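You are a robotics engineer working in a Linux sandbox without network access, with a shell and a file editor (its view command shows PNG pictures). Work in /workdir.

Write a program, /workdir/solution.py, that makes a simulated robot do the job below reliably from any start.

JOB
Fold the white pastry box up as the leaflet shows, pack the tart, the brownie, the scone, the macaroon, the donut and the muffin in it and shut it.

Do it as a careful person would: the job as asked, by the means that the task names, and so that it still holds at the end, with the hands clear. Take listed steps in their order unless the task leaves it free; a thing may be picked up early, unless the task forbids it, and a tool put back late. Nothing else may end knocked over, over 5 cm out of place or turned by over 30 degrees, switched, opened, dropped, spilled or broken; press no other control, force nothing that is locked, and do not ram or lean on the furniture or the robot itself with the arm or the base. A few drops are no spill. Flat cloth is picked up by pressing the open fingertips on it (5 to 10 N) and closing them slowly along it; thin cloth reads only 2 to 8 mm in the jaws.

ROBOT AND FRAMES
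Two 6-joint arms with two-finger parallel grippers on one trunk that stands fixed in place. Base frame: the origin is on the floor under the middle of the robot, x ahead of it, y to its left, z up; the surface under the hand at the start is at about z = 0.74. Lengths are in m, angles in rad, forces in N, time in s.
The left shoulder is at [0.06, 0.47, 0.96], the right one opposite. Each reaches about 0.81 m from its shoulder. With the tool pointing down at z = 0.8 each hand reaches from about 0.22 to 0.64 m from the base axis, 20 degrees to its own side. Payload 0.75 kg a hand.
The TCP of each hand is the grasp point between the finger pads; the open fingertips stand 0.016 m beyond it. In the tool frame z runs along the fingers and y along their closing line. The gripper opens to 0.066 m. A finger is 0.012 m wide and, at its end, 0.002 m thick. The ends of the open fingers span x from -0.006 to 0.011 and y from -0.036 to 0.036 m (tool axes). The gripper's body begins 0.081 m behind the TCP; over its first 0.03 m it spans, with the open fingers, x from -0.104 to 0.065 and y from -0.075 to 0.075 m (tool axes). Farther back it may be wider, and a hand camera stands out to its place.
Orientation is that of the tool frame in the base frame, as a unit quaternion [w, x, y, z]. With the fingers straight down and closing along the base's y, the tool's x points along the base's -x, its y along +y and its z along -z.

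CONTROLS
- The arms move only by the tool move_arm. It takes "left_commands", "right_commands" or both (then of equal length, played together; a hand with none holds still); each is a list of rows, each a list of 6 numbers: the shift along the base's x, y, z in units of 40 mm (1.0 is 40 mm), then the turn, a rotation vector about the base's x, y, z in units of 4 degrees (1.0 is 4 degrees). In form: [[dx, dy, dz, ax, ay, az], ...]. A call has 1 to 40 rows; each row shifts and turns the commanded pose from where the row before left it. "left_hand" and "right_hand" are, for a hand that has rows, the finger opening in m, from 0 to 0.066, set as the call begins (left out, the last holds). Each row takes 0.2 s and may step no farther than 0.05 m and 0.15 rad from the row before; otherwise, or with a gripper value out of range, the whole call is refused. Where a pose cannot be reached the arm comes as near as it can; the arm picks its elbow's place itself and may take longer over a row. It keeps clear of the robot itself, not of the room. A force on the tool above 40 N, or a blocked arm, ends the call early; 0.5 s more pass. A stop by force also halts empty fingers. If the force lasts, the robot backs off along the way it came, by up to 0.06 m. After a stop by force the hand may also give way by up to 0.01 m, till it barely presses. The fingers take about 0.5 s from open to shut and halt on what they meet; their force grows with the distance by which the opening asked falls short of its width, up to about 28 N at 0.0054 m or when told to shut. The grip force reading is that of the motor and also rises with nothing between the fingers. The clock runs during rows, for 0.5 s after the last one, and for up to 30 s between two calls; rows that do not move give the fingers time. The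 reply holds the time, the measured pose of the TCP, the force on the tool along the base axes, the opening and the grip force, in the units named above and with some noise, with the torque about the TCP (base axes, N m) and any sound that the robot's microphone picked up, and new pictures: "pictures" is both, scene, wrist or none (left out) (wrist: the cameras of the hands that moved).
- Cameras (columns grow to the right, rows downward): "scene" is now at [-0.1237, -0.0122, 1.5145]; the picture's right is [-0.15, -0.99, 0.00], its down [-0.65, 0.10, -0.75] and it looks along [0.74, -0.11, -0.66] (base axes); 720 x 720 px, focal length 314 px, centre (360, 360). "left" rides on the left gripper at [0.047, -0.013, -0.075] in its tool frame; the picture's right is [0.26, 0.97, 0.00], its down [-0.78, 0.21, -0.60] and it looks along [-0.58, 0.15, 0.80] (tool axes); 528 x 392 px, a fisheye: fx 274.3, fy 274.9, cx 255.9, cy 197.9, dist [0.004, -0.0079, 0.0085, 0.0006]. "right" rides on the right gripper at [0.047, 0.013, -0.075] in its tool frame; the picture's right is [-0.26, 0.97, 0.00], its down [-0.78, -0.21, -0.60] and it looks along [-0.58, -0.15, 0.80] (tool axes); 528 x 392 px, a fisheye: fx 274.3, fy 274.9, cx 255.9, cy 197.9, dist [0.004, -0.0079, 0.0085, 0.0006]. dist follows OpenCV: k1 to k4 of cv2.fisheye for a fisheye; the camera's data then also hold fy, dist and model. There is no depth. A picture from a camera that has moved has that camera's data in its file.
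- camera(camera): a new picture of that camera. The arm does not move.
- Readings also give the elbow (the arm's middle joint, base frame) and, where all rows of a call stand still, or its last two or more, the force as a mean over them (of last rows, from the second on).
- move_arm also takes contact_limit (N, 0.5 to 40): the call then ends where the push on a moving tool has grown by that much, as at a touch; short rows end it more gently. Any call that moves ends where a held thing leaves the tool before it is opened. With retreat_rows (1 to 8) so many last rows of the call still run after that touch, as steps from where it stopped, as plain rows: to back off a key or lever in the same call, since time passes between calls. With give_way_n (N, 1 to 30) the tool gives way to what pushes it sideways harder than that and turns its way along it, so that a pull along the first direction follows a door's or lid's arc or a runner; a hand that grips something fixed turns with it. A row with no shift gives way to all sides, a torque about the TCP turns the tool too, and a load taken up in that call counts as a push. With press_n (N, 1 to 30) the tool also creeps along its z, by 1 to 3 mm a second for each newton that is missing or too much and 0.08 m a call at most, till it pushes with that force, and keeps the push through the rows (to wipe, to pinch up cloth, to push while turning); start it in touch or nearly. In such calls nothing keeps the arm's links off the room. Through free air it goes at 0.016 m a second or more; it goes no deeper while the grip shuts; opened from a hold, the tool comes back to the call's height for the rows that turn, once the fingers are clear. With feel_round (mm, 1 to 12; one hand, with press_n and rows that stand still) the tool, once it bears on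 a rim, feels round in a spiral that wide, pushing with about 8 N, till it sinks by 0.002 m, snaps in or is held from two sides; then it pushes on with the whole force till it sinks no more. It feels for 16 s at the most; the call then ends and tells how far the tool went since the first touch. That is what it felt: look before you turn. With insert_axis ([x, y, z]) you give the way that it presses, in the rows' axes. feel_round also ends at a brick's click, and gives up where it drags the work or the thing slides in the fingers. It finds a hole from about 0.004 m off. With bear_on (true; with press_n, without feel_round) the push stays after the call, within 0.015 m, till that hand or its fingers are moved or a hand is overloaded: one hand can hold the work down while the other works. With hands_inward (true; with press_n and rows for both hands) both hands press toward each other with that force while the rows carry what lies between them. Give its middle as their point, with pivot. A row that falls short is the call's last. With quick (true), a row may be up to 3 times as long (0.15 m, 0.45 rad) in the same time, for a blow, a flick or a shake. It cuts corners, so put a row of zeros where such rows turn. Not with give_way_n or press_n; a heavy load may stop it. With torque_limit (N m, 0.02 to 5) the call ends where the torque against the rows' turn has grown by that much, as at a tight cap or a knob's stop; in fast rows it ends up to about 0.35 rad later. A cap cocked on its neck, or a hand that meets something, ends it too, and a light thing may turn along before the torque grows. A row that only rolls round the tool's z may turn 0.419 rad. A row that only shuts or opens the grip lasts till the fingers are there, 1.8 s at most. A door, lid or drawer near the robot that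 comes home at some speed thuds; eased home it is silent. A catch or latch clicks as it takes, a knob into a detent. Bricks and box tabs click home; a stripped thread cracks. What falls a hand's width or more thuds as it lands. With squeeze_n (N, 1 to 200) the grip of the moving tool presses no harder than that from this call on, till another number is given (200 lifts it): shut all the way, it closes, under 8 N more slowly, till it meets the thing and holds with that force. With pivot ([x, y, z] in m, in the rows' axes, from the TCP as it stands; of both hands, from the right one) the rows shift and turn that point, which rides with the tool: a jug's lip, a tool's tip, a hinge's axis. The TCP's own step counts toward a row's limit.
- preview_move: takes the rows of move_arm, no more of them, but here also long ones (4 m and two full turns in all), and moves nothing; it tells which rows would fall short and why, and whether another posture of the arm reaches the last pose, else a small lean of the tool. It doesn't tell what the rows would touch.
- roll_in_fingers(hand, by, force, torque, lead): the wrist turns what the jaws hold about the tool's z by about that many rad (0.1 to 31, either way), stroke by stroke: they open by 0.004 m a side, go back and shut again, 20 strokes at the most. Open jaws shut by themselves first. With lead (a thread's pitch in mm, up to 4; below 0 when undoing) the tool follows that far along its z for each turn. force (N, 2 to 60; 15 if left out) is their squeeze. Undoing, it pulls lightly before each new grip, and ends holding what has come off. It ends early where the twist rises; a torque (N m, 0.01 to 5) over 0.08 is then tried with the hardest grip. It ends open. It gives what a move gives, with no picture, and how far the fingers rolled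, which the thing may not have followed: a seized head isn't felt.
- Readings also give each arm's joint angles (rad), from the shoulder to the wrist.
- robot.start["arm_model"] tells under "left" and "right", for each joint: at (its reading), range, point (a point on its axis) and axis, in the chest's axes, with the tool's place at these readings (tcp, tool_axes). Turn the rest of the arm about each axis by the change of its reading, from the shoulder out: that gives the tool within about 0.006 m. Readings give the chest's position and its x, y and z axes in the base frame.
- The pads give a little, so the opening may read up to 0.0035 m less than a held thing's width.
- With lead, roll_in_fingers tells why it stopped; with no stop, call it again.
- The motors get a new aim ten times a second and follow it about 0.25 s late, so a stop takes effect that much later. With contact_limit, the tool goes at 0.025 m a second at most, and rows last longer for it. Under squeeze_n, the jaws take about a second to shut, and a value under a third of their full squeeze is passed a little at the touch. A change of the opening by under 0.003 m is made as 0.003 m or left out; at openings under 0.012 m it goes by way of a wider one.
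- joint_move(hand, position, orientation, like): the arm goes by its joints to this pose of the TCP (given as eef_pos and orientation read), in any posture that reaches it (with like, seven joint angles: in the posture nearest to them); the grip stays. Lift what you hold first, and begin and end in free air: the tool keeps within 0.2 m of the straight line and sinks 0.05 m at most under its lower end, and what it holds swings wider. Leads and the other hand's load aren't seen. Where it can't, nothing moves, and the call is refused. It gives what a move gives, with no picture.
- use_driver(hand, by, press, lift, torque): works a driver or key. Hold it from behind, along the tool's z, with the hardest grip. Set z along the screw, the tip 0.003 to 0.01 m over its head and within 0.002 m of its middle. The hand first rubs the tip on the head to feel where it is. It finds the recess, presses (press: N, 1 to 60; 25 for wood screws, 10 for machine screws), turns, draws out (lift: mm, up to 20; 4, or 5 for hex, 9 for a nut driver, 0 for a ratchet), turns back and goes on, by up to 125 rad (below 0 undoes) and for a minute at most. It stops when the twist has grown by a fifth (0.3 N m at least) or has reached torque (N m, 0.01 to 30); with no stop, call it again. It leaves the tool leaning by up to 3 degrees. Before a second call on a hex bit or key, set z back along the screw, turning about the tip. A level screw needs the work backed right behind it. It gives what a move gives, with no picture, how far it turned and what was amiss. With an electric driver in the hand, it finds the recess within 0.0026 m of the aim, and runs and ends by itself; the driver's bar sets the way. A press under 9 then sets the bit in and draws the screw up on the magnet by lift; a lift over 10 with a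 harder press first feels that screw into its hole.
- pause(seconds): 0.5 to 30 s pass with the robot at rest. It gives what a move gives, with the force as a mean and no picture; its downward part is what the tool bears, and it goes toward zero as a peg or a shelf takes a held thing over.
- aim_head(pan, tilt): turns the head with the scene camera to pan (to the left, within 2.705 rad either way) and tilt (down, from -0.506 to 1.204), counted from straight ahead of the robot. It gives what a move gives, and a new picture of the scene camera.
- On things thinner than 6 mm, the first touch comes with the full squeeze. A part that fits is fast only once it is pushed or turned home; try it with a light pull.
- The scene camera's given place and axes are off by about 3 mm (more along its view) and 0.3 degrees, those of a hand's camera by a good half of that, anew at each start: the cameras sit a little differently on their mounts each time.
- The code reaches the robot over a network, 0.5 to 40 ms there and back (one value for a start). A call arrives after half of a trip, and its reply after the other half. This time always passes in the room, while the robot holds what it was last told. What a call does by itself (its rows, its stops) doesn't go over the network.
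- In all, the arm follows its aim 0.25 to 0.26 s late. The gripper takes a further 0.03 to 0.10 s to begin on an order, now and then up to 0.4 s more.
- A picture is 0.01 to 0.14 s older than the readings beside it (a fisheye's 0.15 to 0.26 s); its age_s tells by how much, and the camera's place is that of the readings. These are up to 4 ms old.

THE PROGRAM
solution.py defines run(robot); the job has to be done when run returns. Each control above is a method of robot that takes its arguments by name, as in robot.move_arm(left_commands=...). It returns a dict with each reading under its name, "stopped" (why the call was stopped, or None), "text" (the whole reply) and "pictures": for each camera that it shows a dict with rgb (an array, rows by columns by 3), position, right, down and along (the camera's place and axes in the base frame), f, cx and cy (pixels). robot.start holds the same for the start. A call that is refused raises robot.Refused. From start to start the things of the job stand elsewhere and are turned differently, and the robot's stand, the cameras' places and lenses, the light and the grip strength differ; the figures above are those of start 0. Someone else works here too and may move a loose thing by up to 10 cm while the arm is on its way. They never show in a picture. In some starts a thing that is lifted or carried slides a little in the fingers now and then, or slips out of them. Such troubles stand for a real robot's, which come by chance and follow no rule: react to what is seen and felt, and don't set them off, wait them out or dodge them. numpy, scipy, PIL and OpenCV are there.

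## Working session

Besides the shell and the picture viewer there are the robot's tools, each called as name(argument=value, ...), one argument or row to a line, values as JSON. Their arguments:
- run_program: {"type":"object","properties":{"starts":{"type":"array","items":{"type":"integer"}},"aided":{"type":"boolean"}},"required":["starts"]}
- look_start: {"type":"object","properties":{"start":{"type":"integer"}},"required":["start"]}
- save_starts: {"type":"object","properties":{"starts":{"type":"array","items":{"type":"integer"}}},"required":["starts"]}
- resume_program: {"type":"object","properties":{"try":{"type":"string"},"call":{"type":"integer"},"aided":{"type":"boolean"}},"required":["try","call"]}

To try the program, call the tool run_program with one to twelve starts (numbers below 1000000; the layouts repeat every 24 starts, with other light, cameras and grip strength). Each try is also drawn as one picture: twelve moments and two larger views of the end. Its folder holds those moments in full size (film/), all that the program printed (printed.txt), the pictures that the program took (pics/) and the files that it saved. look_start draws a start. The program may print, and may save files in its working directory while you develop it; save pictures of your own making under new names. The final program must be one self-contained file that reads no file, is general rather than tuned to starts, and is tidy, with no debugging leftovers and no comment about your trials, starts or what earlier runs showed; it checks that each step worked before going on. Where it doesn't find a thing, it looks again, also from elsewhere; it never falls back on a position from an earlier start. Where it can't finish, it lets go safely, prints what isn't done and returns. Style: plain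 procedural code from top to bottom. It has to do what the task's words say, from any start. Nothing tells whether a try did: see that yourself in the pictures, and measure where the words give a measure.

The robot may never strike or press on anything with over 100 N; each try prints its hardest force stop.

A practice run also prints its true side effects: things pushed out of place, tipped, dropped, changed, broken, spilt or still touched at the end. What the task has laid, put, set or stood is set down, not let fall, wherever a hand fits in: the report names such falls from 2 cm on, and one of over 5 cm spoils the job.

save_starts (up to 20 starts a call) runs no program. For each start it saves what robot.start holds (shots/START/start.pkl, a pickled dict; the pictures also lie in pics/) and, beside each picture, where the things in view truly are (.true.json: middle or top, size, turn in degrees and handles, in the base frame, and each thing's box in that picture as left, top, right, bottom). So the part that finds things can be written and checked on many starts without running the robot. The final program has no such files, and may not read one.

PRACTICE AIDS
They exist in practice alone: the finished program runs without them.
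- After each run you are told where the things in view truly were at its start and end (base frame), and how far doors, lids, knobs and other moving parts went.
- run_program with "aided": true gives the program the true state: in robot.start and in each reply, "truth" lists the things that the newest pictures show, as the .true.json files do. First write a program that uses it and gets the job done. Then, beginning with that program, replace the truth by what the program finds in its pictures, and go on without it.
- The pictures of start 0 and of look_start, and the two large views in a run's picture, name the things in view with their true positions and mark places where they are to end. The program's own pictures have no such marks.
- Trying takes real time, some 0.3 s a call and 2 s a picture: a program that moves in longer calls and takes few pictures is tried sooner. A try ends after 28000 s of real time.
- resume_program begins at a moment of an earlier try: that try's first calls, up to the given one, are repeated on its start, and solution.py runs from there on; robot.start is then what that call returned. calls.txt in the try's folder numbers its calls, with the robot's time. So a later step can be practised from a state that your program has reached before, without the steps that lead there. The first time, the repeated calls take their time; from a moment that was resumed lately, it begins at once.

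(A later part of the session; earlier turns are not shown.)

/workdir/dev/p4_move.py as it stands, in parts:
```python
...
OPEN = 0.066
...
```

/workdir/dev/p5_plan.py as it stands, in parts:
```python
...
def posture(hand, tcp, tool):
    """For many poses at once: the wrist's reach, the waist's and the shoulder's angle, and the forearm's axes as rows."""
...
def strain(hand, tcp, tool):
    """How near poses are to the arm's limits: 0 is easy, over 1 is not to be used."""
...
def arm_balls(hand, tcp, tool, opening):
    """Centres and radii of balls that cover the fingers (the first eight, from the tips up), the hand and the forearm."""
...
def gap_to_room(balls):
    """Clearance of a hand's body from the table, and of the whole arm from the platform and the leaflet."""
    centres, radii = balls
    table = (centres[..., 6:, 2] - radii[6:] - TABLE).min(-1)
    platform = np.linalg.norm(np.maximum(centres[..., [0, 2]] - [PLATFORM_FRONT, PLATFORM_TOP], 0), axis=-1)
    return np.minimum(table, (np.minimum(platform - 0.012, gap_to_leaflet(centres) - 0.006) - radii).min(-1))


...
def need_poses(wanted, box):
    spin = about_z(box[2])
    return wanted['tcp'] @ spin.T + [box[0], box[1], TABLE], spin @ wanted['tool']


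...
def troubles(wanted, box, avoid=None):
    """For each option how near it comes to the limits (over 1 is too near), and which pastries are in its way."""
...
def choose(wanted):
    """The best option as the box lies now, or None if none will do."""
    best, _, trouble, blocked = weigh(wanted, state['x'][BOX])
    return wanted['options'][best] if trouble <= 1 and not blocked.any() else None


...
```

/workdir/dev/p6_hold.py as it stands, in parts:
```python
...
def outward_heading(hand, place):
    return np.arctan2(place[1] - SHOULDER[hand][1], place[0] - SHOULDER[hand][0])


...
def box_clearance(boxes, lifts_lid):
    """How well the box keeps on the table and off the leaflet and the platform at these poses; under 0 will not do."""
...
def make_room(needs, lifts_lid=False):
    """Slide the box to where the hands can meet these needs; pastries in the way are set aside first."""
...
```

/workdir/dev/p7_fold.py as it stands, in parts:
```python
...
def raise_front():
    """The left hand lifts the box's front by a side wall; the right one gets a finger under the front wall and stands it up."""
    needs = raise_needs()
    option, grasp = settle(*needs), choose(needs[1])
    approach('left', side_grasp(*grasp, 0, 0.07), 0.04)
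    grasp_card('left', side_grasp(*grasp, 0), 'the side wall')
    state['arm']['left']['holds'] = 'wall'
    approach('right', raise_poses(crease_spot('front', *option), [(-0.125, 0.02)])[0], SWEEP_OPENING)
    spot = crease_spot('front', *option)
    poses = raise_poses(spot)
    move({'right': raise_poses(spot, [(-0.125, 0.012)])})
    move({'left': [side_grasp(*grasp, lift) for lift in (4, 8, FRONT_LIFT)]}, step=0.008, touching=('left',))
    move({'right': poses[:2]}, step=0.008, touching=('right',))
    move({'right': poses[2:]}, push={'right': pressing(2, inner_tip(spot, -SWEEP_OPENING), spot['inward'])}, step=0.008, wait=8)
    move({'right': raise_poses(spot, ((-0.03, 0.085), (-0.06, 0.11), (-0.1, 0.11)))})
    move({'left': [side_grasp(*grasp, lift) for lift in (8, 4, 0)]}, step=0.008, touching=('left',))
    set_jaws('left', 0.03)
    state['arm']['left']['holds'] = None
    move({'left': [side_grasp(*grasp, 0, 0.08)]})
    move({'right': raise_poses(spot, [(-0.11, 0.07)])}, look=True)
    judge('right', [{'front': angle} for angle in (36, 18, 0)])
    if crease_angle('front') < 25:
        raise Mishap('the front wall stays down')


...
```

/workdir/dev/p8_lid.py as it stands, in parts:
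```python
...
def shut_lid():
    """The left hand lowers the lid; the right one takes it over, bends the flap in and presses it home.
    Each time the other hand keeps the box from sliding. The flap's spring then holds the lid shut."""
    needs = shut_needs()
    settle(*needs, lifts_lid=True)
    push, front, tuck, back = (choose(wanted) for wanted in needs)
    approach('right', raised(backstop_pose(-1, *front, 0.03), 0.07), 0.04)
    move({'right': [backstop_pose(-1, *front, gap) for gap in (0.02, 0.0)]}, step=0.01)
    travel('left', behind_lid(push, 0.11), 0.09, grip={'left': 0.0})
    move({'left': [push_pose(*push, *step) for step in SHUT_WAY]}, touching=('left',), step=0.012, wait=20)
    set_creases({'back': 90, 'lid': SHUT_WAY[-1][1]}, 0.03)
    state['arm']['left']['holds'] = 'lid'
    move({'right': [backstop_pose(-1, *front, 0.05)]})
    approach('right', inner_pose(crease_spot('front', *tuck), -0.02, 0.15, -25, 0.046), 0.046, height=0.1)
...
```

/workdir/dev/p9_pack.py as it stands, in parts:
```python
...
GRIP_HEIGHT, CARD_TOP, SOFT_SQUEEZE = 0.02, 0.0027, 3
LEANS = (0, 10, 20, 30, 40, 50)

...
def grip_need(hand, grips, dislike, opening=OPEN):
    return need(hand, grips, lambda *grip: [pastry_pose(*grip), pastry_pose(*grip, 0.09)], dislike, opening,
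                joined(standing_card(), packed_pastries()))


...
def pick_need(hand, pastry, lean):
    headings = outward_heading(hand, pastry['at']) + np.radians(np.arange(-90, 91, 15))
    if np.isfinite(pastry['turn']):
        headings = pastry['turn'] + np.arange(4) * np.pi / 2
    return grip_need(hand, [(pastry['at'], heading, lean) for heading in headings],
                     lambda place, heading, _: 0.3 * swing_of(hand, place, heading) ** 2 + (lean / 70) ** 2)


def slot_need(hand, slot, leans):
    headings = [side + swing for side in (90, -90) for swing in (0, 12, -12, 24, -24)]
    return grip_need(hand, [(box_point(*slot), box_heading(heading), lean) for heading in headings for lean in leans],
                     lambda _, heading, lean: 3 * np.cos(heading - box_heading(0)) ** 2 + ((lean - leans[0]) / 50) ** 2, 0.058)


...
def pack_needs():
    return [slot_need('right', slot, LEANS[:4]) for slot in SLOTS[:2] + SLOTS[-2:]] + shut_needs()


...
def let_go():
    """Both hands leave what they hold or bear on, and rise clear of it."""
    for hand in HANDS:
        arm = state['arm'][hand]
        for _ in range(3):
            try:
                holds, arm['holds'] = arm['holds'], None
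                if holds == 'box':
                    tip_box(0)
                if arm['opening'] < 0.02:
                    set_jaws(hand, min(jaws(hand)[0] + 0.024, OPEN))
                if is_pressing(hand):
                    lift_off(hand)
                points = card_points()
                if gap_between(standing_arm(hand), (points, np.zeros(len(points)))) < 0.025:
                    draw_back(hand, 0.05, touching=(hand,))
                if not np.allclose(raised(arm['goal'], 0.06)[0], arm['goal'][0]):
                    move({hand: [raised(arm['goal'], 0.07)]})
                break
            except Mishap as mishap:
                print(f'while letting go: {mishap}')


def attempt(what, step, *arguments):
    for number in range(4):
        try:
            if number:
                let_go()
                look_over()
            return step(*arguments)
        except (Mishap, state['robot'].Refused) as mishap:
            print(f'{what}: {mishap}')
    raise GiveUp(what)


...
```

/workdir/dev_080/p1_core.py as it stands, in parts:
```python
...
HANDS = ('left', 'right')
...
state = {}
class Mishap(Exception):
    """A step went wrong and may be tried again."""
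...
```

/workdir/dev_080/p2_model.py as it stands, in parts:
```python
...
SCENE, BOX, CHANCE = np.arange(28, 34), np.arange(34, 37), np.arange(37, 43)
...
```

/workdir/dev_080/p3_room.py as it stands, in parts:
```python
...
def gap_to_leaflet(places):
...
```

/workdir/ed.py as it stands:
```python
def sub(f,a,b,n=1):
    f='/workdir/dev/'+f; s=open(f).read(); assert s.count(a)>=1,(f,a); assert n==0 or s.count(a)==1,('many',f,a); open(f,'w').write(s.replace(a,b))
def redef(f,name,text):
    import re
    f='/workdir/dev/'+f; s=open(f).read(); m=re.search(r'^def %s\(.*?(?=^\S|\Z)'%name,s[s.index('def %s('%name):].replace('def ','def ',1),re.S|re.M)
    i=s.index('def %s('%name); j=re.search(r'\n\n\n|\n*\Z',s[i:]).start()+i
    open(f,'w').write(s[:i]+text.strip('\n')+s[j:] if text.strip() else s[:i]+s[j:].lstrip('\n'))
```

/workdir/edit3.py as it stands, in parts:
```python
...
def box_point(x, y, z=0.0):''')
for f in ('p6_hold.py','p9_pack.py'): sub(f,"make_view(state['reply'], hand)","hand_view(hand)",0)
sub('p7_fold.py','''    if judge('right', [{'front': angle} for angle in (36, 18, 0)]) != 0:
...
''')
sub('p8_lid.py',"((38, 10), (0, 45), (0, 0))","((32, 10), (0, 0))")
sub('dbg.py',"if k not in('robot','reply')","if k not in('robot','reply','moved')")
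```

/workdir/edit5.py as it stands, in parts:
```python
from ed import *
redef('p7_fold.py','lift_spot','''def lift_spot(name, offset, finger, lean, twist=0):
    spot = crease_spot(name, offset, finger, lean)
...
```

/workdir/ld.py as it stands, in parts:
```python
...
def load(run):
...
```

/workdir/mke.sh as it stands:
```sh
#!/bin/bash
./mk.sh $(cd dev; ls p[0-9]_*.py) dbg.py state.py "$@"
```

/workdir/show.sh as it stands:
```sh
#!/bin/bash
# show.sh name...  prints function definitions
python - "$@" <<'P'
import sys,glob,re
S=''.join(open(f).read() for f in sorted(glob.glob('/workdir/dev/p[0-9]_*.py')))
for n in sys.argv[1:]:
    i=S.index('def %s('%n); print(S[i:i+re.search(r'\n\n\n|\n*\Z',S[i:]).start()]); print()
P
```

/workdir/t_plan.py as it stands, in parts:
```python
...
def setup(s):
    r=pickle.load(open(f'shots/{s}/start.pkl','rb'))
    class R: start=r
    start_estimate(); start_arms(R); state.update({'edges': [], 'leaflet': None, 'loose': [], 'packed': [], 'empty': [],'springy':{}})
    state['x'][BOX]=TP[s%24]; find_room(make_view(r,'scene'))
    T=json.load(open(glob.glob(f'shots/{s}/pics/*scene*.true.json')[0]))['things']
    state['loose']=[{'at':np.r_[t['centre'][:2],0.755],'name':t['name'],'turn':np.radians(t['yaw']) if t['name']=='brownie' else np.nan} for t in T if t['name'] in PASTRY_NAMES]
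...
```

```bash
cd /workdir && cat > t_far.py <<'EOF'
import sys
sys.argv=sys.argv[:1]
__name__='x'
exec(open('t_plan.py').read())
for s,name in ((2,'muffin'),(23,'donut')):
    setup(s); flat=dict(state); flat['x']=state['x'].copy()
    print(s,state['leaflet'],[(p['name'],(p['at'][:2]*1000).round()) for p in state['loose']])
    state.update(pickle.load(open('/tmp/mock_%d.pkl'%s,'rb')))
    p=[p for p in state['loose'] if p['name']==name][0]; state['loose']=[]
    for hand in HANDS:
        for lean in LEANS+(60,):
            w=pick_need(hand,p,lean); box=state['x'][BOX]
            tcp,tool=need_poses(w,box); balls=arm_balls(hand,tcp,tool,OPEN)
            tr=troubles(w,box)[0]; k=tr.argmin()
            st=strain(hand,tcp,tool).max(1); room=((0.025-gap_to_room(balls))/0.02).max(1)
            j=st.argmin()
            print(hand,lean,'best %.2f strain %.2f room %.2f crowd %.2f | minstrain %.2f room %.2f'%(tr[k],st[k],room[k],w['crowding'][k],st[j],room[j]))
EOF
OMP_NUM_THREADS=1 python t_far.py; python - <<'EOF'
import json,glob
for s in range(24):
    f=glob.glob(f'/workdir/shots/{s}/pics/*scene*.true.json')
    if not f: continue
    T=json.load(open(f[0]))['things']
    print(s,[(t['name'][:2],round(t['centre'][0]*100),round(t['centre'][1]*100)) for t in T if t['name'] in('tart','brownie','scone','macaroon','donut','muffin')])
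EOF
```

```text
2 {'at': array([0.4, 0.4]), 'facing': array([-0.8, -0.6]), 'half': np.float64(0.2122648055872723)} [('tart', array([ 441., -132.])), ('brownie', array([544., -86.])), ('scone', array([387., -49.])), ('macaroon', array([ 527., -202.])), ('donut', array([477.,   6.])), ('muffin', array([611., 139.]))]
left 0 best 2.36 strain 2.22 room -0.35 crowd -0.36 | minstrain 2.22 room -0.42
left 10 best 2.24 strain 2.24 room 0.13 crowd -0.73 | minstrain 2.24 room 0.13
left 20 best 1.21 strain 1.09 room 1.07 crowd 0.54 | minstrain 0.84 room 1.11
left 30 best 1.35 strain 0.59 room 1.16 crowd 1.35 | minstrain 0.38 room 1.81
left 40 best 1.54 strain 1.54 room 0.06 crowd 1.42 | minstrain 0.28 room 2.17
left 50 best 1.96 strain 1.56 room -0.00 crowd 1.96 | minstrain 0.23 room 2.49
left 60 best 1.88 strain 0.35 room 1.33 crowd 1.88 | minstrain 0.35 room 1.33
right 0 best 4.23 strain 4.23 room -0.52 crowd -1.56 | minstrain 4.23 room -0.52
right 10 best 3.78 strain 3.78 room 0.16 crowd -0.41 | minstrain 3.78 room 0.16
right 20 best 3.31 strain 3.31 room -0.24 crowd 0.13 | minstrain 3.31 room -0.24
right 30 best 2.85 strain 2.85 room -0.38 crowd 0.84 | minstrain 2.85 room -0.38
right 40 best 2.54 strain 2.54 room -0.06 crowd 1.31 | minstrain 2.54 room -0.06
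right 50 best 2.71 strain 2.71 room 0.40 crowd 2.48 | minstrain 2.71 room 0.40
right 60 best 2.90 strain 2.90 room 1.13 crowd 2.09 | minstrain 2.90 room 1.13
23 {'at': array([0.4, 0.4]), 'facing': array([-0.8, -0.6]), 'half': np.float64(0.2124299719016405)} [('tart', array([ 651., -207.])), ('brownie', array([547., -79.])), ('scone', array([601.,  59.])), ('macaroon', array([468., -39.])), ('donut', array([679., 144.])), ('muffin', array([517.,  35.]))]
left 0 best 2.54 strain 2.54 room -1.30 crowd -6.77 | minstrain 2.54 room -1.30
left 10 best 2.26 strain 2.24 room -0.95 crowd -6.91 | minstrain 2.24 room -0.66
left 20 best 2.30 strain 2.30 room -1.23 crowd -6.42 | minstrain 2.30 room 0.66
left 30 best 2.32 strain 2.01 room -1.06 crowd -4.25 | minstrain 2.01 room -1.06
left 40 best 1.18 strain 1.18 room -0.81 crowd -2.26 | minstrain 1.03 room -0.81
left 50 best 1.32 strain 1.32 room -0.15 crowd -1.29 | minstrain 0.88 room 1.22
left 60 best 1.28 strain 1.28 room 0.73 crowd 0.30 | minstrain 0.86 room 0.73
right 0 best 4.93 strain 4.93 room -1.30 crowd -7.70 | minstrain 4.93 room -1.30
right 10 best 4.48 strain 4.48 room -1.31 crowd -6.86 | minstrain 4.48 room -1.31
right 20 best 4.01 strain 4.01 room -1.23 crowd -6.17 | minstrain 4.01 room -1.23
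right 30 best 3.55 strain 3.55 room -1.06 crowd -5.53 | minstrain 3.55 room -1.06
right 40 best 3.15 strain 3.15 room -0.81 crowd -4.96 | minstrain 3.15 room -0.81
right 50 best 2.83 strain 2.83 room -0.15 crowd -4.28 | minstrain 2.83 room -0.15
right 60 best 2.90 strain 2.90 room 0.73 crowd -1.66 | minstrain 2.90 room 0.73
0 [('ta', 45, -34), ('br', 33, -32), ('sc', 37, -14), ('ma', 57, -8), ('do', 51, -22), ('mu', 49, -8)]
1 [('ta', 36, -34), ('br', 44, -24), ('sc', 37, -12), ('ma', 52, -28), ('do', 53, -14), ('mu', 64, -18)]
2 [('ta', 44, -13), ('br', 54, -9), ('sc', 39, -5), ('ma', 53, -20), ('do', 48, 1), ('mu', 61, 14)]
3 [('ta', 51, -33), ('br', 55, -24), ('sc', 36, -36), ('ma', 41, -11), ('do', 32, -10), ('mu', 54, -6)]
4 [('ta', 27, -25), ('br', 59, -19), ('sc', 31, -17), ('ma', 55, -30), ('do', 44, -23), ('mu', 42, -40)]
5 [('ta', 31, -24), ('br', 33, -32), ('sc', 34, -14), ('ma', 55, -6), ('do', 43, -31), ('mu', 49, -18)]
6 [('ta', 34, -12), ('br', 39, -24), ('sc', 47, -18), ('ma', 36, -37), ('do', 59, -16), ('mu', 57, -26)]
7 [('ta', 45, -40), ('br', 32, -22), ('sc', 46, -19), ('ma', 30, -11), ('do', 60, -23), ('mu', 52, -29)]
8 [('ta', 46, -11), ('br', 56, -2), ('sc', 34, -6), ('ma', 60, -10), ('do', 55, -20), ('mu', 61, 9)]
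9 [('ta', 34, -37), ('br', 33, -23), ('sc', 52, -14), ('ma', 53, -28), ('do', 25, -14), ('mu', 41, -20)]
10 [('ta', 34, -13), ('br', 61, -12), ('sc', 42, -11), ('ma', 42, -26), ('do', 58, -4), ('mu', 56, -25)]
11 [('ta', 30, -15), ('br', 31, -30), ('sc', 43, -13), ('ma', 57, -22), ('do', 50, -35), ('mu', 42, -29)]
12 [('ta', 45, -21), ('br', 35, -27), ('sc', 33, -18), ('ma', 45, -32), ('do', 55, -12), ('mu', 64, -29)]
13 [('ta', 36, -8), ('br', 38, -17), ('sc', 37, -25), ('ma', 48, -13), ('do', 53, -5), ('mu', 55, -24)]
14 [('ta', 33, -10), ('br', 36, -26), ('sc', 41, -18), ('ma', 24, -15), ('do', 55, -8), ('mu', 49, -33)]
15 [('ta', 35, -13), ('br', 58, -6), ('sc', 50, -11), ('ma', 58, 16), ('do', 55, 3), ('mu', 63, -18)]
16 [('ta', 34, -14), ('br', 42, -4), ('sc', 60, -25), ('ma', 38, -27), ('do', 52, -6), ('mu', 51, -14)]
17 [('ta', 39, -26), ('br', 48, -20), ('sc', 34, -13), ('ma', 63, -21), ('do', 52, -12), ('mu', 42, -12)]
18 [('ta', 45, -15), ('br', 55, -20), ('sc', 41, -27), ('ma', 35, -11), ('do', 55, -10), ('mu', 43, -6)]
19 [('ta', 47, -14), ('br', 30, -19), ('sc', 32, -27), ('ma', 55, -27), ('do', 45, -22), ('mu', 39, -14)]
20 [('ta', 51, -30), ('br', 34, -28), ('sc', 32, -12), ('ma', 32, -37), ('do', 47, -11), ('mu', 55, -18)]
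21 [('ta', 46, -30), ('br', 46, -19), ('sc', 66, -28), ('ma', 31, -16), ('do', 55, -25), ('mu', 34, -24)]
22 [('ta', 39, -6), ('br', 46, -35), ('sc', 36, -15), ('ma', 67, -24), ('do', 62, -11), ('mu', 53, -10)]
23 [('ta', 65, -21), ('br', 55, -8), ('sc', 60, 6), ('ma', 47, -4), ('do', 68, 14), ('mu', 52, 4)]
```

```bash
cd /workdir && cat > t_far.py <<'EOF'
import sys
sys.argv=sys.argv[:1]
__name__='x'
exec(open('t_plan.py').read())
np.set_printoptions(precision=2)
def terms(hand,tcp,tool):
    reach, waist, shoulder, forearm = posture(hand, tcp, tool)
    m = forearm @ tool
    roll, bend = np.arctan2(m[..., 1, 2], m[..., 0, 2]), np.arccos(np.clip(m[..., 2, 2], -1, 1))
    spin = np.arctan2(m[..., 2, 1], -m[..., 2, 0])
    return np.array([reach,bend,roll,spin,shoulder])
for s,name in ((2,'muffin'),(23,'donut'),(15,'macaroon')):
    setup(s)
    state.update(pickle.load(open('/tmp/mock_%d.pkl'%s,'rb')))
    p=[p for p in state['loose'] if p['name']==name][0]; state['loose']=[]
    hand='left'
    for lean in range(15,61,5):
        H=np.radians(np.arange(-90,91,5))
        w=grip_need(hand,[(p['at'],outward_heading(hand,p['at'])+h,lean) for h in H],lambda *a:0); box=state['x'][BOX]
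        tcp,tool=need_poses(w,box); balls=arm_balls(hand,tcp,tool,OPEN)
        tr=troubles(w,box)[0]; k=tr.argmin()
        st=strain(hand,tcp,tool).max(1); room=((0.025-gap_to_room(balls))/0.02).max(1)
        j=np.maximum(st,room).argmin()
        print(s,lean,'best %.2f h%.0f strain %.2f room %.2f crowd %.2f | nobox h%.0f %.2f room %.2f'%(tr[k],np.degrees(H[k]),st[k],room[k],w['crowding'][k],np.degrees(H[j]),st[j],room[j]),terms(hand,tcp[j,0],tool[j,0]), (gap_to_leaflet(balls[0][j])-balls[1]).min(0).argmin())
EOF
OMP_NUM_THREADS=1 python t_far.py; cat dev/p1_core.py | sed -n 1,200p | grep -n "RANGE\|LIMIT\|def joints_for\|def inverse" ; ./show.sh joints_for inverse
```

```text
2 15 best 1.55 h20 strain 1.46 room 1.22 crowd -0.02 | nobox h0 1.31 room 0.74 [ 0.59  1.11 -0.   -0.    1.19] 12
2 20 best 1.21 h30 strain 1.09 room 1.07 crowd 0.54 | nobox h-10 0.85 room 0.72 [ 0.58  0.91 -0.08  0.23  1.1 ] 12
2 25 best 1.06 h35 strain 0.87 room 1.06 crowd 0.91 | nobox h-15 0.65 room 0.89 [ 0.56  0.76 -0.18  0.41  1.04] 12
2 30 best 1.21 h35 strain 0.66 room 1.09 crowd 1.21 | nobox h45 0.96 room 0.82 [ 0.58  0.95  0.5  -1.14  1.12] 6
2 35 best 1.42 h55 strain 1.28 room 0.35 crowd 1.42 | nobox h45 0.81 room 0.77 [ 0.57  0.88  0.64 -1.27  1.09] 6
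2 40 best 1.54 h60 strain 1.54 room 0.06 crowd 1.42 | nobox h45 0.73 room 0.71 [ 0.56  0.83  0.79 -1.41  1.08] 6
2 45 best 1.75 h60 strain 1.53 room 0.03 crowd 1.75 | nobox h45 0.70 room 0.65 [ 0.56  0.8   0.94 -1.56  1.07] 6
2 50 best 1.96 h60 strain 1.56 room -0.00 crowd 1.96 | nobox h45 0.72 room 0.60 [ 0.55  0.8   1.1  -1.71  1.07] 6
2 55 best 2.14 h25 strain 0.39 room 1.53 crowd 2.14 | nobox h45 0.77 room 0.56 [ 0.55  0.81  1.25 -1.85  1.08] 6
2 60 best 1.88 h30 strain 0.35 room 1.33 crowd 1.88 | nobox h40 0.66 room 0.80 [ 0.53  0.76  1.49 -2.03  1.06] 6
23 15 best 2.26 h60 strain 2.26 room -1.28 crowd -6.89 | nobox h-60 2.26 room 0.14 [ 0.68  1.45 -0.24  1.13  1.38] 20
23 20 best 2.30 h70 strain 2.30 room -1.23 crowd -6.21 | nobox h-70 2.30 room 0.96 [ 0.68  1.47 -0.34  1.33  1.39] 20
23 25 best 2.35 h-75 strain 2.35 room 1.73 crowd -6.83 | nobox h-75 2.35 room 1.73 [ 0.68  1.49 -0.43  1.45  1.4 ] 20
23 30 best 2.26 h-5 strain 2.05 room -1.01 crowd -4.37 | nobox h0 2.01 room -1.06 [ 0.6   0.92 -0.    0.    1.33] 19
23 35 best 1.41 h10 strain 1.41 room -0.95 crowd -3.18 | nobox h0 1.34 room -0.95 [ 0.59  0.67  0.   -0.    1.2 ] 18
23 40 best 1.18 h15 strain 1.18 room -0.81 crowd -2.26 | nobox h0 1.03 room -0.81 [0.58 0.48 0.   0.   1.14] 17
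23 45 best 1.06 h15 strain 0.99 room -0.57 crowd -1.24 | nobox h0 0.85 room -0.57 [ 0.56  0.31 -0.    0.    1.1 ] 17
23 50 best 1.09 h20 strain 0.99 room -0.15 crowd -0.51 | nobox h15 0.88 room -0.15 [ 0.56  0.33  0.89 -1.08  1.11] 12
23 55 best 1.12 h25 strain 1.09 room 0.28 crowd 0.06 | nobox h15 0.91 room 0.28 [ 0.55  0.28  1.35 -1.55  1.1 ] 12
23 60 best 1.28 h30 strain 1.28 room 0.73 crowd 0.30 | nobox h15 0.86 room 0.73 [ 0.54  0.31  1.83 -2.02  1.1 ] 12
15 15 best 0.56 h0 strain 0.56 room -1.12 crowd -2.17 | nobox h0 0.56 room -1.12 [ 0.56  0.9   0.   -0.    0.98] 12
15 20 best 0.33 h0 strain 0.33 room -0.96 crowd -1.76 | nobox h0 0.33 room -0.96 [ 0.54  0.73  0.   -0.    0.93] 12
15 25 best 0.09 h0 strain 0.09 room -0.83 crowd -1.41 | nobox h0 0.09 room -0.83 [ 0.52  0.58  0.   -0.    0.88] 12
15 30 best 0.08 h30 strain 0.08 room -1.06 crowd -0.59 | nobox h-30 0.08 room -0.64 [ 0.52  0.62 -0.52  0.98  0.9 ] 12
15 35 best 0.00 h35 strain 0.00 room -0.95 crowd -0.03 | nobox h-35 0.00 room -0.43 [ 0.52  0.62 -0.73  1.27  0.9 ] 12
15 40 best 0.30 h30 strain 0.30 room -0.81 crowd 0.24 | nobox h-40 0.00 room -0.15 [ 0.52  0.66 -0.92  1.53  0.92] 15
15 45 best 0.63 h30 strain 0.34 room -0.57 crowd 0.63 | nobox h40 0.00 room -0.57 [ 0.51  0.65  1.11 -1.72  0.92] 2
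15 50 best 0.97 h65 strain 0.96 room -0.15 crowd 0.97 | nobox h40 0.00 room -0.15 [ 0.5   0.67  1.3  -1.91  0.93] 2
15 55 best 1.08 h65 strain 1.08 room 0.28 crowd 1.06 | nobox h30 0.13 room 0.28 [ 0.48  0.56  1.71 -2.19  0.89] 6
15 60 best 1.21 h60 strain 0.95 room 0.73 crowd 1.21 | nobox h20 0.55 room 0.73 [ 0.46  0.53  2.23 -2.56  0.88] 6
95:def inverse(hand, tcp, tool, near=None):
def joints_for(hand, tcp, tool, near):
    x = state['x']
    q = inverse(hand, tcp - x[ARM[hand]][9:12], tool, near)
    return q - joint_error(hand, q, x)

def inverse(hand, tcp, tool, near=None):
    """Joint angles for a pose; the wrist is bent the way that lies nearest to `near`."""
    w = tcp - WRIST_TO_TCP * tool[:, 2] - SHOULDER[hand]
    d = min(np.linalg.norm(w), UPPER_ARM + FOREARM - 1e-5)
    lean = np.arctan2(np.hypot(w[0], w[1]), w[2])
    a = np.arccos((UPPER_ARM ** 2 + d * d - FOREARM ** 2) / (2 * UPPER_ARM * d))
    b = np.arccos((FOREARM ** 2 + d * d - UPPER_ARM ** 2) / (2 * FOREARM * d))
    waist, shoulder = np.arctan2(w[1], w[0]), lean - a - ELBOW_BEND
    m = (about_z(waist) @ about_y(lean + b)).T @ tool
    q = np.array([waist, shoulder, lean + b - shoulder, np.arctan2(m[1, 2], m[0, 2]),
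                  np.arccos(np.clip(m[2, 2], -1, 1)), np.arctan2(m[2, 1], -m[2, 0])])
    if near is None:
        return q
    options = [near + wrap(x - near) for x in (q, q + [0, 0, 0, np.pi, -2 * q[4], np.pi])]
    return min(options, key=lambda x: np.abs(x - near).sum())
```

```bash
cd /workdir && python - <<'EOF'
from ed import *
sub('p9_pack.py','LEANS = (0, 10, 20, 30, 40, 50)','LEANS = (0, 10, 20, 25, 30, 35, 40, 45, 50)')
sub('p9_pack.py','np.radians(np.arange(-90, 91, 15))\n    if np.isfinite','np.radians(np.arange(-90, 91, 5))\n    if np.isfinite')
sub('p9_pack.py',"slot_need('right', slot, LEANS[:4])","slot_need('right', slot, (0, 10, 20, 30))")
redef('p6_hold.py','settle','''def insist(wanted):
    option = choose(wanted)
    if option is None:
        raise Mishap('the hands cannot reach the work')
    return option


def settle(*needs, lifts_lid=False):
    """The best option for the first need; room is made first if one of the needs cannot be met as things lie."""
    if any(choose(wanted) is None for wanted in needs) or box_clearance(state['x'][BOX], lifts_lid) < -0.008:
        make_room(needs, lifts_lid)
    return insist(needs[0])
''')
sub('p7_fold.py','option, grasp = settle(*needs), choose(needs[1])','option, grasp = settle(*needs), insist(needs[1])')
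sub('p8_lid.py','(choose(wanted) for wanted in needs)','(insist(wanted) for wanted in needs)')
sub('p9_pack.py',"""            except Mishap as mishap:
                print(f'while letting go""","""            except (Mishap, state['robot'].Refused) as mishap:
                print(f'while letting go""")
EOF
sed -n 1,60p dev/p1_core.py; python - <<'EOF'
import pickle
r=pickle.load(open('/workdir/shots/0/start.pkl','rb'))
print([j['range'] for j in r['arm_model']['left']['joints']] if 'joints' in r['arm_model']['left'] else r['arm_model']['left'])
EOF
(OMP_NUM_THREADS=1 python t_plan.py 2 4 6 7 9 10 11 12 13 14 > /tmp/a.txt 2>&1) & OMP_NUM_THREADS=1 python t_plan.py 23 16 17 18 19 20 21 22 > /tmp/b.txt 2>&1; wait; cat /tmp/a.txt /tmp/b.txt
```

```text
"""Fold the white pastry box, pack the six pastries and shut the lid."""
from itertools import product

import cv2
import numpy as np
from scipy.ndimage import map_coordinates
from scipy.optimize import least_squares
from scipy.spatial.transform import Rotation

HANDS = ('left', 'right')
TABLE = 0.74
CARD = 0.0015
UP = np.array([0.0, 0.0, 1.0])

state = {}


class Mishap(Exception):
    """A step went wrong and may be tried again."""


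class GiveUp(Exception):
    """A step cannot be finished; the text says which."""


# ---------------------------------------------------------------- geometry

def turn(axis, degrees):
    return cv2.Rodrigues(unit(axis) * np.radians(degrees))[0]


def about_z(a):
    c, s = np.cos(a), np.sin(a)
    return np.array([[c, -s, 0.0], [s, c, 0.0], [0.0, 0.0, 1.0]])


def about_y(a):
    c, s = np.cos(a), np.sin(a)
    return np.array([[c, 0.0, s], [0.0, 1.0, 0.0], [-s, 0.0, c]])


def rotvec(matrix):
    return Rotation.from_matrix(matrix).as_rotvec()


def from_rotvec(vector):
    return Rotation.from_rotvec(vector).as_matrix()


def unit(v):
    v = np.asarray(v, float)
    return v / np.maximum(np.linalg.norm(v, axis=-1, keepdims=True), 1e-12)


def other(hand):
    return HANDS[1 - HANDS.index(hand)]


def wrap(angle):
    return (angle + np.pi) % (2 * np.pi) - np.pi
{'at': [1.08053, 0.48154, 0.0, 0.86533, 0.00087, 1.80711, 1.08036], 'range': [[-3.05433, 3.05433], [-1.81514, 1.22173], [0.0, 0.0], [0.03491, 3.10669], [-3.05433, 3.05433], [-1.8326, 2.19911], [-3.05433, 3.05433]], 'point': [[0.06, 0.47, -0.0481], [0.06, 0.47, 0.0], [0.06, 0.47, 0.0], [0.1503, 0.3009, 0.2383], [0.2421, 0.1288, 0.2827], [0.288, 0.0428, 0.305], [0.2873, 0.0439, 0.2002]], 'axis': [[0.0, 0.0, -1.0], [0.8822, 0.4708, 0.0], [0.0, 0.0, 0.0], [0.8822, 0.4708, 0.0], [-0.4591, 0.8602, -0.2222], [0.8823, 0.4707, -0.0008], [0.0065, -0.0105, 0.9999]], 'slides': [False, False, False, False, False, False, False], 'tcp': [0.2868, 0.0449, 0.1052], 'tool_axes': [[-1.0, -0.0005, 0.0057], [-0.0005, 0.9999, 0.0105], [-0.0057, 0.0105, -0.9999]]}
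2: (336,240,37) |side- doR25(61,-22) L[drag](355,200,37) 0.72#1 2s |walls scR10(28,-0) L[side-](380,120,28) !!1.97#4 6s <back ear- L[side+](405,140,33) 1s> <front ear+ L[side+](330,140,48) 1s> <sq back ear- L[side+](405,140,33) 1s> |front L[side+](380,120,28) 0.45#2 4s |lid brR25(37,-9) R[front](518,0,38) !!1.59#2 2s <flap R[front](443,100,28) 0s> <back R[front](518,0,38) 0s> |pack taR10(55,-27) brR45(61,-13) R[side-](430,-40,3) 0.77#0 4s scR10 maR30 brR30 taR10 doR20 muL25(28,-0) muR10
4: (428,92,12) |side- 0.17#1 1s |walls L[side-](393,260,-7) 0.55#4 10s |front L[side-](405,20,18) 0.21#2 9s |lid L[side-](405,0,-7) 0.37#6 3s |pack R[front](405,-40,-7) 0.80#1 2s scR10 doR20 brR30 taR0 maR0 muR0
6: (446,142,20) |side- 0.24#1 1s |walls L[side-](393,260,-7) 0.55#4 9s |front L[side-](393,60,28) 0.21#1 6s |lid L[side-](405,20,-7) 0.40#6 2s |pack taR0(30,-24) R[front](380,-20,-7) 0.80#1 6s scR10 brR20 taR0 doR25 muR10 maR0
7: (426,95,-5) |side- L[drag](468,120,-5) 0.09#2 2s |walls L[side-](393,260,-7) 0.55#4 9s |front L[side-](380,40,23) 0.07#1 6s |lid L[side-](430,20,-7) 0.41#1 3s |pack R[front](430,-20,3) 0.94#0 2s maR10 scR35 brR0 doR20 muR0 taR0
9: (385,83,-27) |side- L[drag](468,200,-27) 0.18#0 2s |walls L[side-](393,260,-7) 0.55#4 8s |front L[side-](355,60,13) 0.24#1 9s |lid R[front](405,0,-7) 0.37#6 3s |pack 0.89#0 2s scR20 muR35 doR0 brR10 maR0 taR0
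10: (393,232,11) |side+ 0.25#2 2s |walls L[side+](430,280,-12) 0.69#3 12s |front L[side+](343,140,8) 0.64#2 6s |lid R[front](418,40,-2) 0.48#6 3s |pack R[front](343,40,-2) 0.89#0 2s taR20 scR35 doR35 maR10 brR25 muR10
11: (371,166,2) |side- L[drag](455,160,2) 0.21#1 2s |walls L[side-](393,260,-7) 0.55#4 8s |front L[side+](293,100,-7) 0.28#2 7s |lid R[front](393,20,-7) 0.44#6 2s |pack R[front](380,20,-7) 0.89#0 2s scR20 taR35 maR20 muR10 brR0 doR0
12: (385,108,6) |side- L[drag](455,120,6) 0.18#2 2s |walls L[side-](393,260,-7) 0.55#4 9s |front L[side+](355,80,13) 0.24#2 7s |lid R[front](405,0,-7) 0.37#6 3s |pack R[front](405,-40,-7) 0.80#1 2s scR10 doR20 taR10 brR0 maR0 muR20
13: (409,182,-9) |side- L[drag](468,200,-9) 0.16#1 2s |walls L[side-](393,260,-2) 0.65#4 9s |front L[side+](380,140,33) 0.53#1 6s |lid L[side-](393,60,-2) 0.58#6 3s |pack taR10(46,-27) R[front](355,0,-7) 0.80#1 6s brR10 maR20 doR25 scR0 taR0 muR10
14: (391,209,13) |side+ 0.24#1 1s |walls L[side+](430,280,-12) 0.69#3 14s |front L[side+](293,140,3) 0.53#2 7s |lid R[front](393,40,-7) 0.46#6 3s |pack taR0(39,-33) R[front](380,-20,-7) 0.80#1 7s scR10 doR25 maR0 brR0 taR0 muR0
23: (297,200,73) |side+ 0.67#2 1s |walls maR20(46,-18) brR30(55,-20) muR40(55,-11) scL40(61,17) L[side+](405,120,28) !!1.98#4 54s <front ear+ L[side-](330,80,48) 1s> <sq back ear- L[side-](405,120,28) 1s> |front L[side-](355,60,13) 0.24#1 4s |lid R[front](405,0,13) 0.85#6 1s |pack R[front](380,20,-2) 0.89#0 1s muR20 maR35 brR10 scL30 doL45 taR25
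16: (429,152,-30) |side- brR10(44,-20) 0.33#1 2s |walls L[side-](393,260,-7) 0.55#4 7s |front L[side+](355,120,8) 0.50#2 6s |lid R[front](393,0,-7) 0.42#6 3s |pack R[front](380,20,-12) 0.89#0 2s doR20 taR35 muR10 brR10 maR0 scR20
17: (455,141,-6) |side- L[drag](493,140,-6) 0.07#1 1s |walls L[side-](393,260,-2) 0.65#4 5s |front L[side-](393,120,3) 0.70#2 5s |lid L[side-](418,40,-2) 0.48#6 3s |pack muR0(35,-33) doR10(48,-29) L[side-](418,0,-12) 0.90#1 8s scR20 brR30 taR0 doR10 maR20 muR0
18: (449,155,-1) |side- L[drag](480,180,-1) 0.27#1 2s |walls L[side-](393,260,-7) 0.55#4 7s |front muR10(35,-20) L[side-](418,120,18) 0.64#2 10s |lid L[side-](418,20,-7) 0.41#6 3s |pack maR10(50,-29) L[side-](380,0,-2) 0.88#0 5s taR10 doR25 muR0 brR10 scR0 maR0
19: (378,148,-0) |side- L[drag](468,180,-0) 0.21#1 2s |walls L[side-](393,260,-7) 0.55#4 9s |front L[side+](355,100,13) 0.39#2 7s |lid R[front](405,20,-7) 0.40#6 3s |pack R[front](355,20,-7) 0.89#0 2s muR20 taR30 brR0 doR10 scR0 maR10
20: (451,160,-18) |side- 0.30#1 1s |walls L[side-](393,260,-7) 0.55#4 10s |front L[side+](343,120,-2) 0.70#2 6s |lid R[front](393,40,-7) 0.46#6 3s |pack R[front](355,20,3) 0.90#0 2s scR10 doR30 muR20 brR10 taR0 maR0
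21: (404,92,13) |side- L[drag](455,120,13) 0.05#2 2s |walls L[side-](393,260,-7) 0.55#4 10s |front L[side-](380,40,23) 0.22#2 7s |lid L[side-](405,0,-7) 0.37#6 3s |pack 0.89#0 2s maR20 brR30 muR0 doR10 taR0 scR20
22: (496,199,-19) |side- 0.18#1 1s |walls L[side-](393,260,-2) 0.65#4 6s |front taR0(37,-27) L[side-](405,100,-2) 0.71#2 10s |lid L[side-](405,0,-7) 0.37#6 3s |pack scR10(46,-24) 0.89#0 5s muR20 doR35 scR0 taR10 brR0 maR25
```

```bash
cd /workdir && cat dev/e0.py | head -5; ./mke.sh e0.py && python -c "import ast;ast.parse(open('solution.py').read())"
```

```text
(no output)
```

run_program(
  starts=[1,7,16,22],
  aided=true,
)

```text
start 1: the program ran to its end; ended at 628 s after 370 calls; force stops 0; side effects: none; picture: runs/091_start1/film.png
truly, at the start (base frame, m): white pastry box middle [0.389, 0.153, 0.741], turned -1.0 degrees; tart middle [0.364, -0.335, 0.751], turned 4.0 degrees; white pastry box inside top [0.389, 0.155, 0.742], turned -1.0 degrees; brownie middle [0.437, -0.236, 0.751], turned -175.0 degrees; scone middle [0.372, -0.115, 0.753], turned 76.0 degrees; macaroon middle [0.519, -0.281, 0.754], turned -94.0 degrees; donut middle [0.53, -0.145, 0.75], turned 88.0 degrees; muffin middle [0.644, -0.179, 0.755], turned -60.0 degrees; white pastry box front wall middle [0.386, 0.023, 0.741], turned to -0.0 degrees (shut 90.0, open 0.0); white pastry box wall top middle [0.386, -0.006, 0.741], turned to -0.0 degrees (shut 90.0, open 0.0); white pastry box inner wall middle [0.385, -0.034, 0.741], turned to -0.0 degrees (shut 90.0, open 0.0); white pastry box left front ear middle [0.26, 0.024, 0.741], turned to -0.0 degrees (shut 90.0, open 0.0); white pastry box left side middle [0.262, 0.156, 0.741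], turned to 0.0 degrees (shut 90.0, open 0.0); white pastry box right front ear middle [0.513, 0.02, 0.741], turned to -0.0 degrees (shut 90.0, open 0.0); white pastry box right side middle [0.516, 0.151, 0.741], turned to 0.0 degrees (shut 90.0, open 0.0); white pastry box back wall middle [0.391, 0.284, 0.741], turned to -0.0 degrees (shut 90.0, open 0.0)
truly, at the end (base frame, m): white pastry box middle [0.497, 0.226, 0.741], turned 11.0 degrees; tart middle [0.364, -0.335, 0.751], turned 4.0 degrees; white pastry box inside top [0.497, 0.227, 0.742], turned 11.0 degrees; brownie middle [0.437, -0.236, 0.751], turned -175.0 degrees; scone middle [0.372, -0.115, 0.753], turned 76.0 degrees; macaroon middle [0.519, -0.281, 0.754], turned -94.0 degrees; donut middle [0.53, -0.145, 0.75], turned 88.0 degrees; muffin middle [0.644, -0.179, 0.755], turned -60.0 degrees; white pastry box left lid wing middle [0.329, 0.459, 0.741], turned to 0.0 degrees (shut 90.0, open 0.0); white pastry box left back ear middle [0.347, 0.328, 0.741], turned to 0.0 degrees (shut 90.0, open 0.0); white pastry box lid middle [0.447, 0.478, 0.741], turned to -0.0 degrees (shut 90.0, open 0.0); white pastry box back wall middle [0.471, 0.354, 0.741], turned to -0.0 degrees (shut 90.0, open 0.0); white pastry box lid flap middle [0.422, 0.599, 0.741], turned to 0.0 degrees (shut 90.0, open 0.0); white pastry box left side middle [0.372, 0.201, 0.741], turned to 1.0 degrees (shut 90.0, open 0.0); white pastry box right lid wing middle [0.562, 0.505, 0.741], turned to 0.0 degrees (shut 90.0, open 0.0); white pastry box right back ear middle [0.596, 0.378, 0.741], turned to 0.0 degrees (shut 90.0, open 0.0)
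truly, parts that move: white pastry box front wall turns from 90 (shut) to 0 (open) degrees: -0 at the start, -0 to 0.1 on the way, 0 at the end; white pastry box wall top turns from 90 (shut) to 0 (open) degrees: -0 at the start, -0 to -0 on the way, -0 at the end; white pastry box inner wall turns from 90 (shut) to 0 (open) degrees: -0 at the start, -0 to -0 on the way, -0 at the end; white pastry box left front ear turns from 90 (shut) to 0 (open) degrees: -0 at the start, -0 to -0 on the way, 0 at the end; white pastry box left side turns from 90 (shut) to 0 (open) degrees: 0 at the start, 0 to 12.3 on the way, 1 at the end; white pastry box right front ear turns from 90 (shut) to 0 (open) degrees: -0 at the start, -0 to -0 on the way, 0 at the end; white pastry box right side turns from 90 (shut) to 0 (open) degrees: 0 at the start, 0 to 0.1 on the way, 0 at the end; white pastry box back wall turns from 90 (shut) to 0 (open) degrees: -0 at the start, -0 to -0 on the way, -0 at the end

start 7: the program ran to its end; ended at 688 s after 368 calls; force stops 0; side effects: none; picture: runs/091_start7/film.png
truly, at the start (base frame, m): white pastry box middle [0.426, 0.095, 0.741], turned -5.0 degrees; tart middle [0.454, -0.398, 0.751], turned -61.0 degrees; white pastry box inside top [0.426, 0.097, 0.742], turned -5.0 degrees; brownie middle [0.325, -0.221, 0.751], turned 100.0 degrees; scone middle [0.457, -0.19, 0.753], turned -80.0 degrees; macaroon middle [0.295, -0.107, 0.755], turned -159.0 degrees; donut middle [0.595, -0.226, 0.75], turned 79.0 degrees; muffin middle [0.516, -0.289, 0.755], turned -63.0 degrees; white pastry box left side middle [0.3, 0.107, 0.741], turned to 0.0 degrees (shut 90.0, open 0.0); white pastry box left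 front ear middle [0.288, -0.024, 0.741], turned to 0.0 degrees (shut 90.0, open 0.0); white pastry box front wall middle [0.415, -0.035, 0.741], turned to -0.0 degrees (shut 90.0, open 0.0); white pastry box wall top middle [0.412, -0.063, 0.741], turned to -0.0 degrees (shut 90.0, open 0.0); white pastry box inner wall middle [0.409, -0.091, 0.741], turned to -0.0 degrees (shut 90.0, open 0.0); white pastry box left back ear middle [0.312, 0.236, 0.741], turned to 0.0 degrees (shut 90.0, open 0.0); white pastry box back wall middle [0.438, 0.226, 0.741], turned to -0.0 degrees (shut 90.0, open 0.0); white pastry box right side middle [0.553, 0.084, 0.741], turned to -0.0 degrees (shut 90.0, open 0.0)
truly, at the end (base frame, m): white pastry box middle [0.46, 0.138, 0.741], turned 5.0 degrees; tart middle [0.454, -0.398, 0.751], turned -61.0 degrees; white pastry box inside top [0.46, 0.139, 0.742], turned 5.0 degrees; brownie middle [0.325, -0.221, 0.751], turned 100.0 degrees; scone middle [0.457, -0.19, 0.753], turned -80.0 degrees; macaroon middle [0.286, -0.171, 0.754], turned -166.0 degrees; donut middle [0.595, -0.226, 0.75], turned 79.0 degrees; muffin middle [0.516, -0.289, 0.755], turned -63.0 degrees; white pastry box left lid wing middle [0.318, 0.387, 0.741], turned to 0.0 degrees (shut 90.0, open 0.0); white pastry box lid middle [0.437, 0.394, 0.741], turned to -0.0 degrees (shut 90.0, open 0.0); white pastry box lid flap middle [0.426, 0.517, 0.741], turned to 0.0 degrees (shut 90.0, open 0.0); white pastry box left back ear middle [0.322, 0.256, 0.741], turned to 0.0 degrees (shut 90.0, open 0.0); white pastry box back wall middle [0.448, 0.268, 0.741], turned to -0.0 degrees (shut 90.0, open 0.0); white pastry box right lid wing middle [0.555, 0.409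, 0.741], turned to 0.0 degrees (shut 90.0, open 0.0); white pastry box left side middle [0.334, 0.126, 0.741], turned to 0.3 degrees (shut 90.0, open 0.0); white pastry box right back ear middle [0.575, 0.278, 0.741], turned to 0.2 degrees (shut 90.0, open 0.0)
truly, parts that move: white pastry box left side turns from 90 (shut) to 0 (open) degrees: 0 at the start, 0 to 1.3 on the way, 0.3 at the end; white pastry box left front ear turns from 90 (shut) to 0 (open) degrees: 0 at the start, 0 to 0 on the way, 0 at the end; white pastry box front wall turns from 90 (shut) to 0 (open) degrees: -0 at the start, -0 to -0 on the way, 0 at the end; white pastry box wall top turns from 90 (shut) to 0 (open) degrees: -0 at the start, -0 to -0 on the way, -0 at the end; white pastry box inner wall turns from 90 (shut) to 0 (open) degrees: -0 at the start, -0 to -0 on the way, -0 at the end; white pastry box left back ear turns from 90 (shut) to 0 (open) degrees: 0 at the start, 0 to 0 on the way, 0 at the end; white pastry box back wall turns from 90 (shut) to 0 (open) degrees: -0 at the start, -0 to -0 on the way, -0 at the end; white pastry box right side turns from 90 (shut) to 0 (open) degrees: -0 at the start, -0 to 0.1 on the way, 0 at the end

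start 16: the program ran to its end; ended at 723 s after 401 calls; force stops 0; side effects: none; picture: runs/091_start16/film.png
truly, at the start (base frame, m): white pastry box middle [0.429, 0.152, 0.741], turned -30.0 degrees; tart middle [0.343, -0.139, 0.751], turned -52.0 degrees; white pastry box inside top [0.429, 0.153, 0.742], turned -30.0 degrees; brownie middle [0.416, -0.041, 0.753], turned -40.0 degrees; scone middle [0.603, -0.246, 0.753], turned -92.0 degrees; macaroon middle [0.383, -0.274, 0.754], turned 81.0 degrees; donut middle [0.525, -0.055, 0.75], turned -163.0 degrees; muffin middle [0.513, -0.145, 0.755], turned 41.0 degrees; white pastry box front wall middle [0.364, 0.039, 0.741], turned to -0.0 degrees (shut 90.0, open 0.0); white pastry box wall top middle [0.35, 0.014, 0.741], turned to 0.0 degrees (shut 90.0, open 0.0); white pastry box inner wall middle [0.336, -0.01, 0.741], turned to 0.0 degrees (shut 90.0, open 0.0); white pastry box left front ear middle [0.253, 0.101, 0.741], turned to -0.0 degrees (shut 90.0, open 0.0); white pastry box right front ear middle [0.473, -0.025, 0.741], turned to -0.0 degrees (shut 90.0, open 0.0); white pastry box left side middle [0.319, 0.215, 0.741], turned to -0.0 degrees (shut 90.0, open 0.0); white pastry box right side middle [0.539, 0.089, 0.741], turned to 0.0 degrees (shut 90.0, open 0.0); white pastry box back wall middle [0.494, 0.265, 0.741], turned to -0.0 degrees (shut 90.0, open 0.0)
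truly, at the end (base frame, m): white pastry box middle [0.487, 0.211, 0.741], turned -15.0 degrees; tart middle [0.343, -0.139, 0.751], turned -52.0 degrees; white pastry box inside top [0.487, 0.212, 0.742], turned -15.0 degrees; brownie middle [0.457, -0.24, 0.751], turned -60.0 degrees; scone middle [0.603, -0.246, 0.753], turned -92.0 degrees; macaroon middle [0.383, -0.274, 0.754], turned 81.0 degrees; donut middle [0.525, -0.055, 0.75], turned -163.0 degrees; muffin middle [0.513, -0.145, 0.755], turned 41.0 degrees; white pastry box left back ear middle [0.399, 0.37, 0.742], turned to 0.0 degrees (shut 90.0, open 0.0); white pastry box left lid wing middle [0.441, 0.495, 0.741], turned to 0.0 degrees (shut 90.0, open 0.0); white pastry box left side middle [0.364, 0.245, 0.742], turned to 1.2 degrees (shut 90.0, open 0.0); white pastry box back wall middle [0.521, 0.337, 0.741], turned to -0.0 degrees (shut 90.0, open 0.0); white pastry box lid middle [0.555, 0.46, 0.741], turned to 0.0 degrees (shut 90.0, open 0.0); white pastry box left front ear middle [0.33, 0.118, 0.742], turned to 0.0 degrees (shut 90.0, open 0.0)
truly, parts that move: white pastry box front wall turns from 90 (shut) to 0 (open) degrees: -0 at the start, -0 to -0 on the way, 0 at the end; white pastry box wall top turns from 90 (shut) to 0 (open) degrees: 0 at the start, 0 to 0 on the way, -0 at the end; white pastry box inner wall turns from 90 (shut) to 0 (open) degrees: 0 at the start, 0 to 0 on the way, -0 at the end; white pastry box left front ear turns from 90 (shut) to 0 (open) degrees: -0 at the start, -0 to 0.1 on the way, 0 at the end; white pastry box right front ear turns from 90 (shut) to 0 (open) degrees: -0 at the start, -0 to -0 on the way, 0 at the end; white pastry box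 left side turns from 90 (shut) to 0 (open) degrees: -0 at the start, -0 to 11.6 on the way, 1.2 at the end; white pastry box right side turns from 90 (shut) to 0 (open) degrees: 0 at the start, 0 to 0.1 on the way, 0.1 at the end; white pastry box back wall turns from 90 (shut) to 0 (open) degrees: -0 at the start, -0 to -0 on the way, -0 at the end

start 22: the program ran to its end; ended at 1234 s after 608 calls; force stops 0; side effects: none; picture: runs/091_start22/film.png
truly, at the start (base frame, m): white pastry box middle [0.497, 0.199, 0.741], turned -19.0 degrees; tart middle [0.394, -0.056, 0.751], turned 43.0 degrees; white pastry box inside top [0.497, 0.2, 0.742], turned -19.0 degrees; brownie middle [0.458, -0.349, 0.751], turned 72.0 degrees; scone middle [0.365, -0.15, 0.753], turned -135.0 degrees; macaroon middle [0.669, -0.24, 0.754], turned 24.0 degrees; donut middle [0.618, -0.108, 0.75], turned -34.0 degrees; muffin middle [0.531, -0.097, 0.755], turned 167.0 degrees; white pastry box left front ear middle [0.333, 0.117, 0.741], turned to -0.0 degrees (shut 90.0, open 0.0); white pastry box wall top middle [0.444, 0.048, 0.741], turned to -0.0 degrees (shut 90.0, open 0.0); white pastry box front wall middle [0.453, 0.075, 0.741], turned to -0.0 degrees (shut 90.0, open 0.0); white pastry box inner wall middle [0.435, 0.022, 0.741], turned to -0.0 degrees (shut 90.0, open 0.0); white pastry box left side middle [0.377, 0.241, 0.741], turned to 0.0 degrees (shut 90.0, open 0.0); white pastry box right front ear middle [0.573, 0.032, 0.741], turned to -0.0 degrees (shut 90.0, open 0.0); white pastry box left back ear middle [0.42, 0.363, 0.741], turned to 0.0 degrees (shut 90.0, open 0.0); white pastry box right side middle [0.617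, 0.156, 0.741], turned to 0.0 degrees (shut 90.0, open 0.0)
truly, at the end (base frame, m): white pastry box middle [0.394, 0.025, 0.741], turned -7.0 degrees; white pastry box inside top [0.394, 0.026, 0.742], turned -7.0 degrees; macaroon middle [0.343, -0.022, 0.756], turned 84.0 degrees; donut middle [0.349, 0.042, 0.752], turned 45.0 degrees; white pastry box back wall middle [0.406, 0.13, 0.767], turned to 88.5 degrees (shut 90.0, open 0.0); white pastry box wall top middle [0.381, -0.077, 0.793], turned to 86.6 degrees (shut 90.0, open 0.0); white pastry box front wall middle [0.381, -0.079, 0.767], turned to 89.5 degrees (shut 90.0, open 0.0)
truly, parts that move: white pastry box left front ear turns from 90 (shut) to 0 (open) degrees: -0 at the start, -80.8 to 152.4 on the way, 89.6 at the end; white pastry box wall top turns from 90 (shut) to 0 (open) degrees: -0 at the start, -0.5 to 99.4 on the way, 86.6 at the end; white pastry box front wall turns from 90 (shut) to 0 (open) degrees: -0 at the start, -4.6 to 90.5 on the way, 89.5 at the end; white pastry box inner wall turns from 90 (shut) to 0 (open) degrees: -0 at the start, -0 to 106.6 on the way, 92.6 at the end; white pastry box left side turns from 90 (shut) to 0 (open) degrees: 0 at the start, 0 to 167.3 on the way, 90 at the end; white pastry box right front ear turns from 90 (shut) to 0 (open) degrees: -0 at the start, -81.9 to 151.7 on the way, 89.6 at the end; white pastry box left back ear turns from 90 (shut) to 0 (open) degrees: 0 at the start, -81.9 to 172 on the way, 94.9 at the end; white pastry box right side turns from 90 (shut) to 0 (open) degrees: 0 at the start, 0 to 167.8 on the way, 90 at the end
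```

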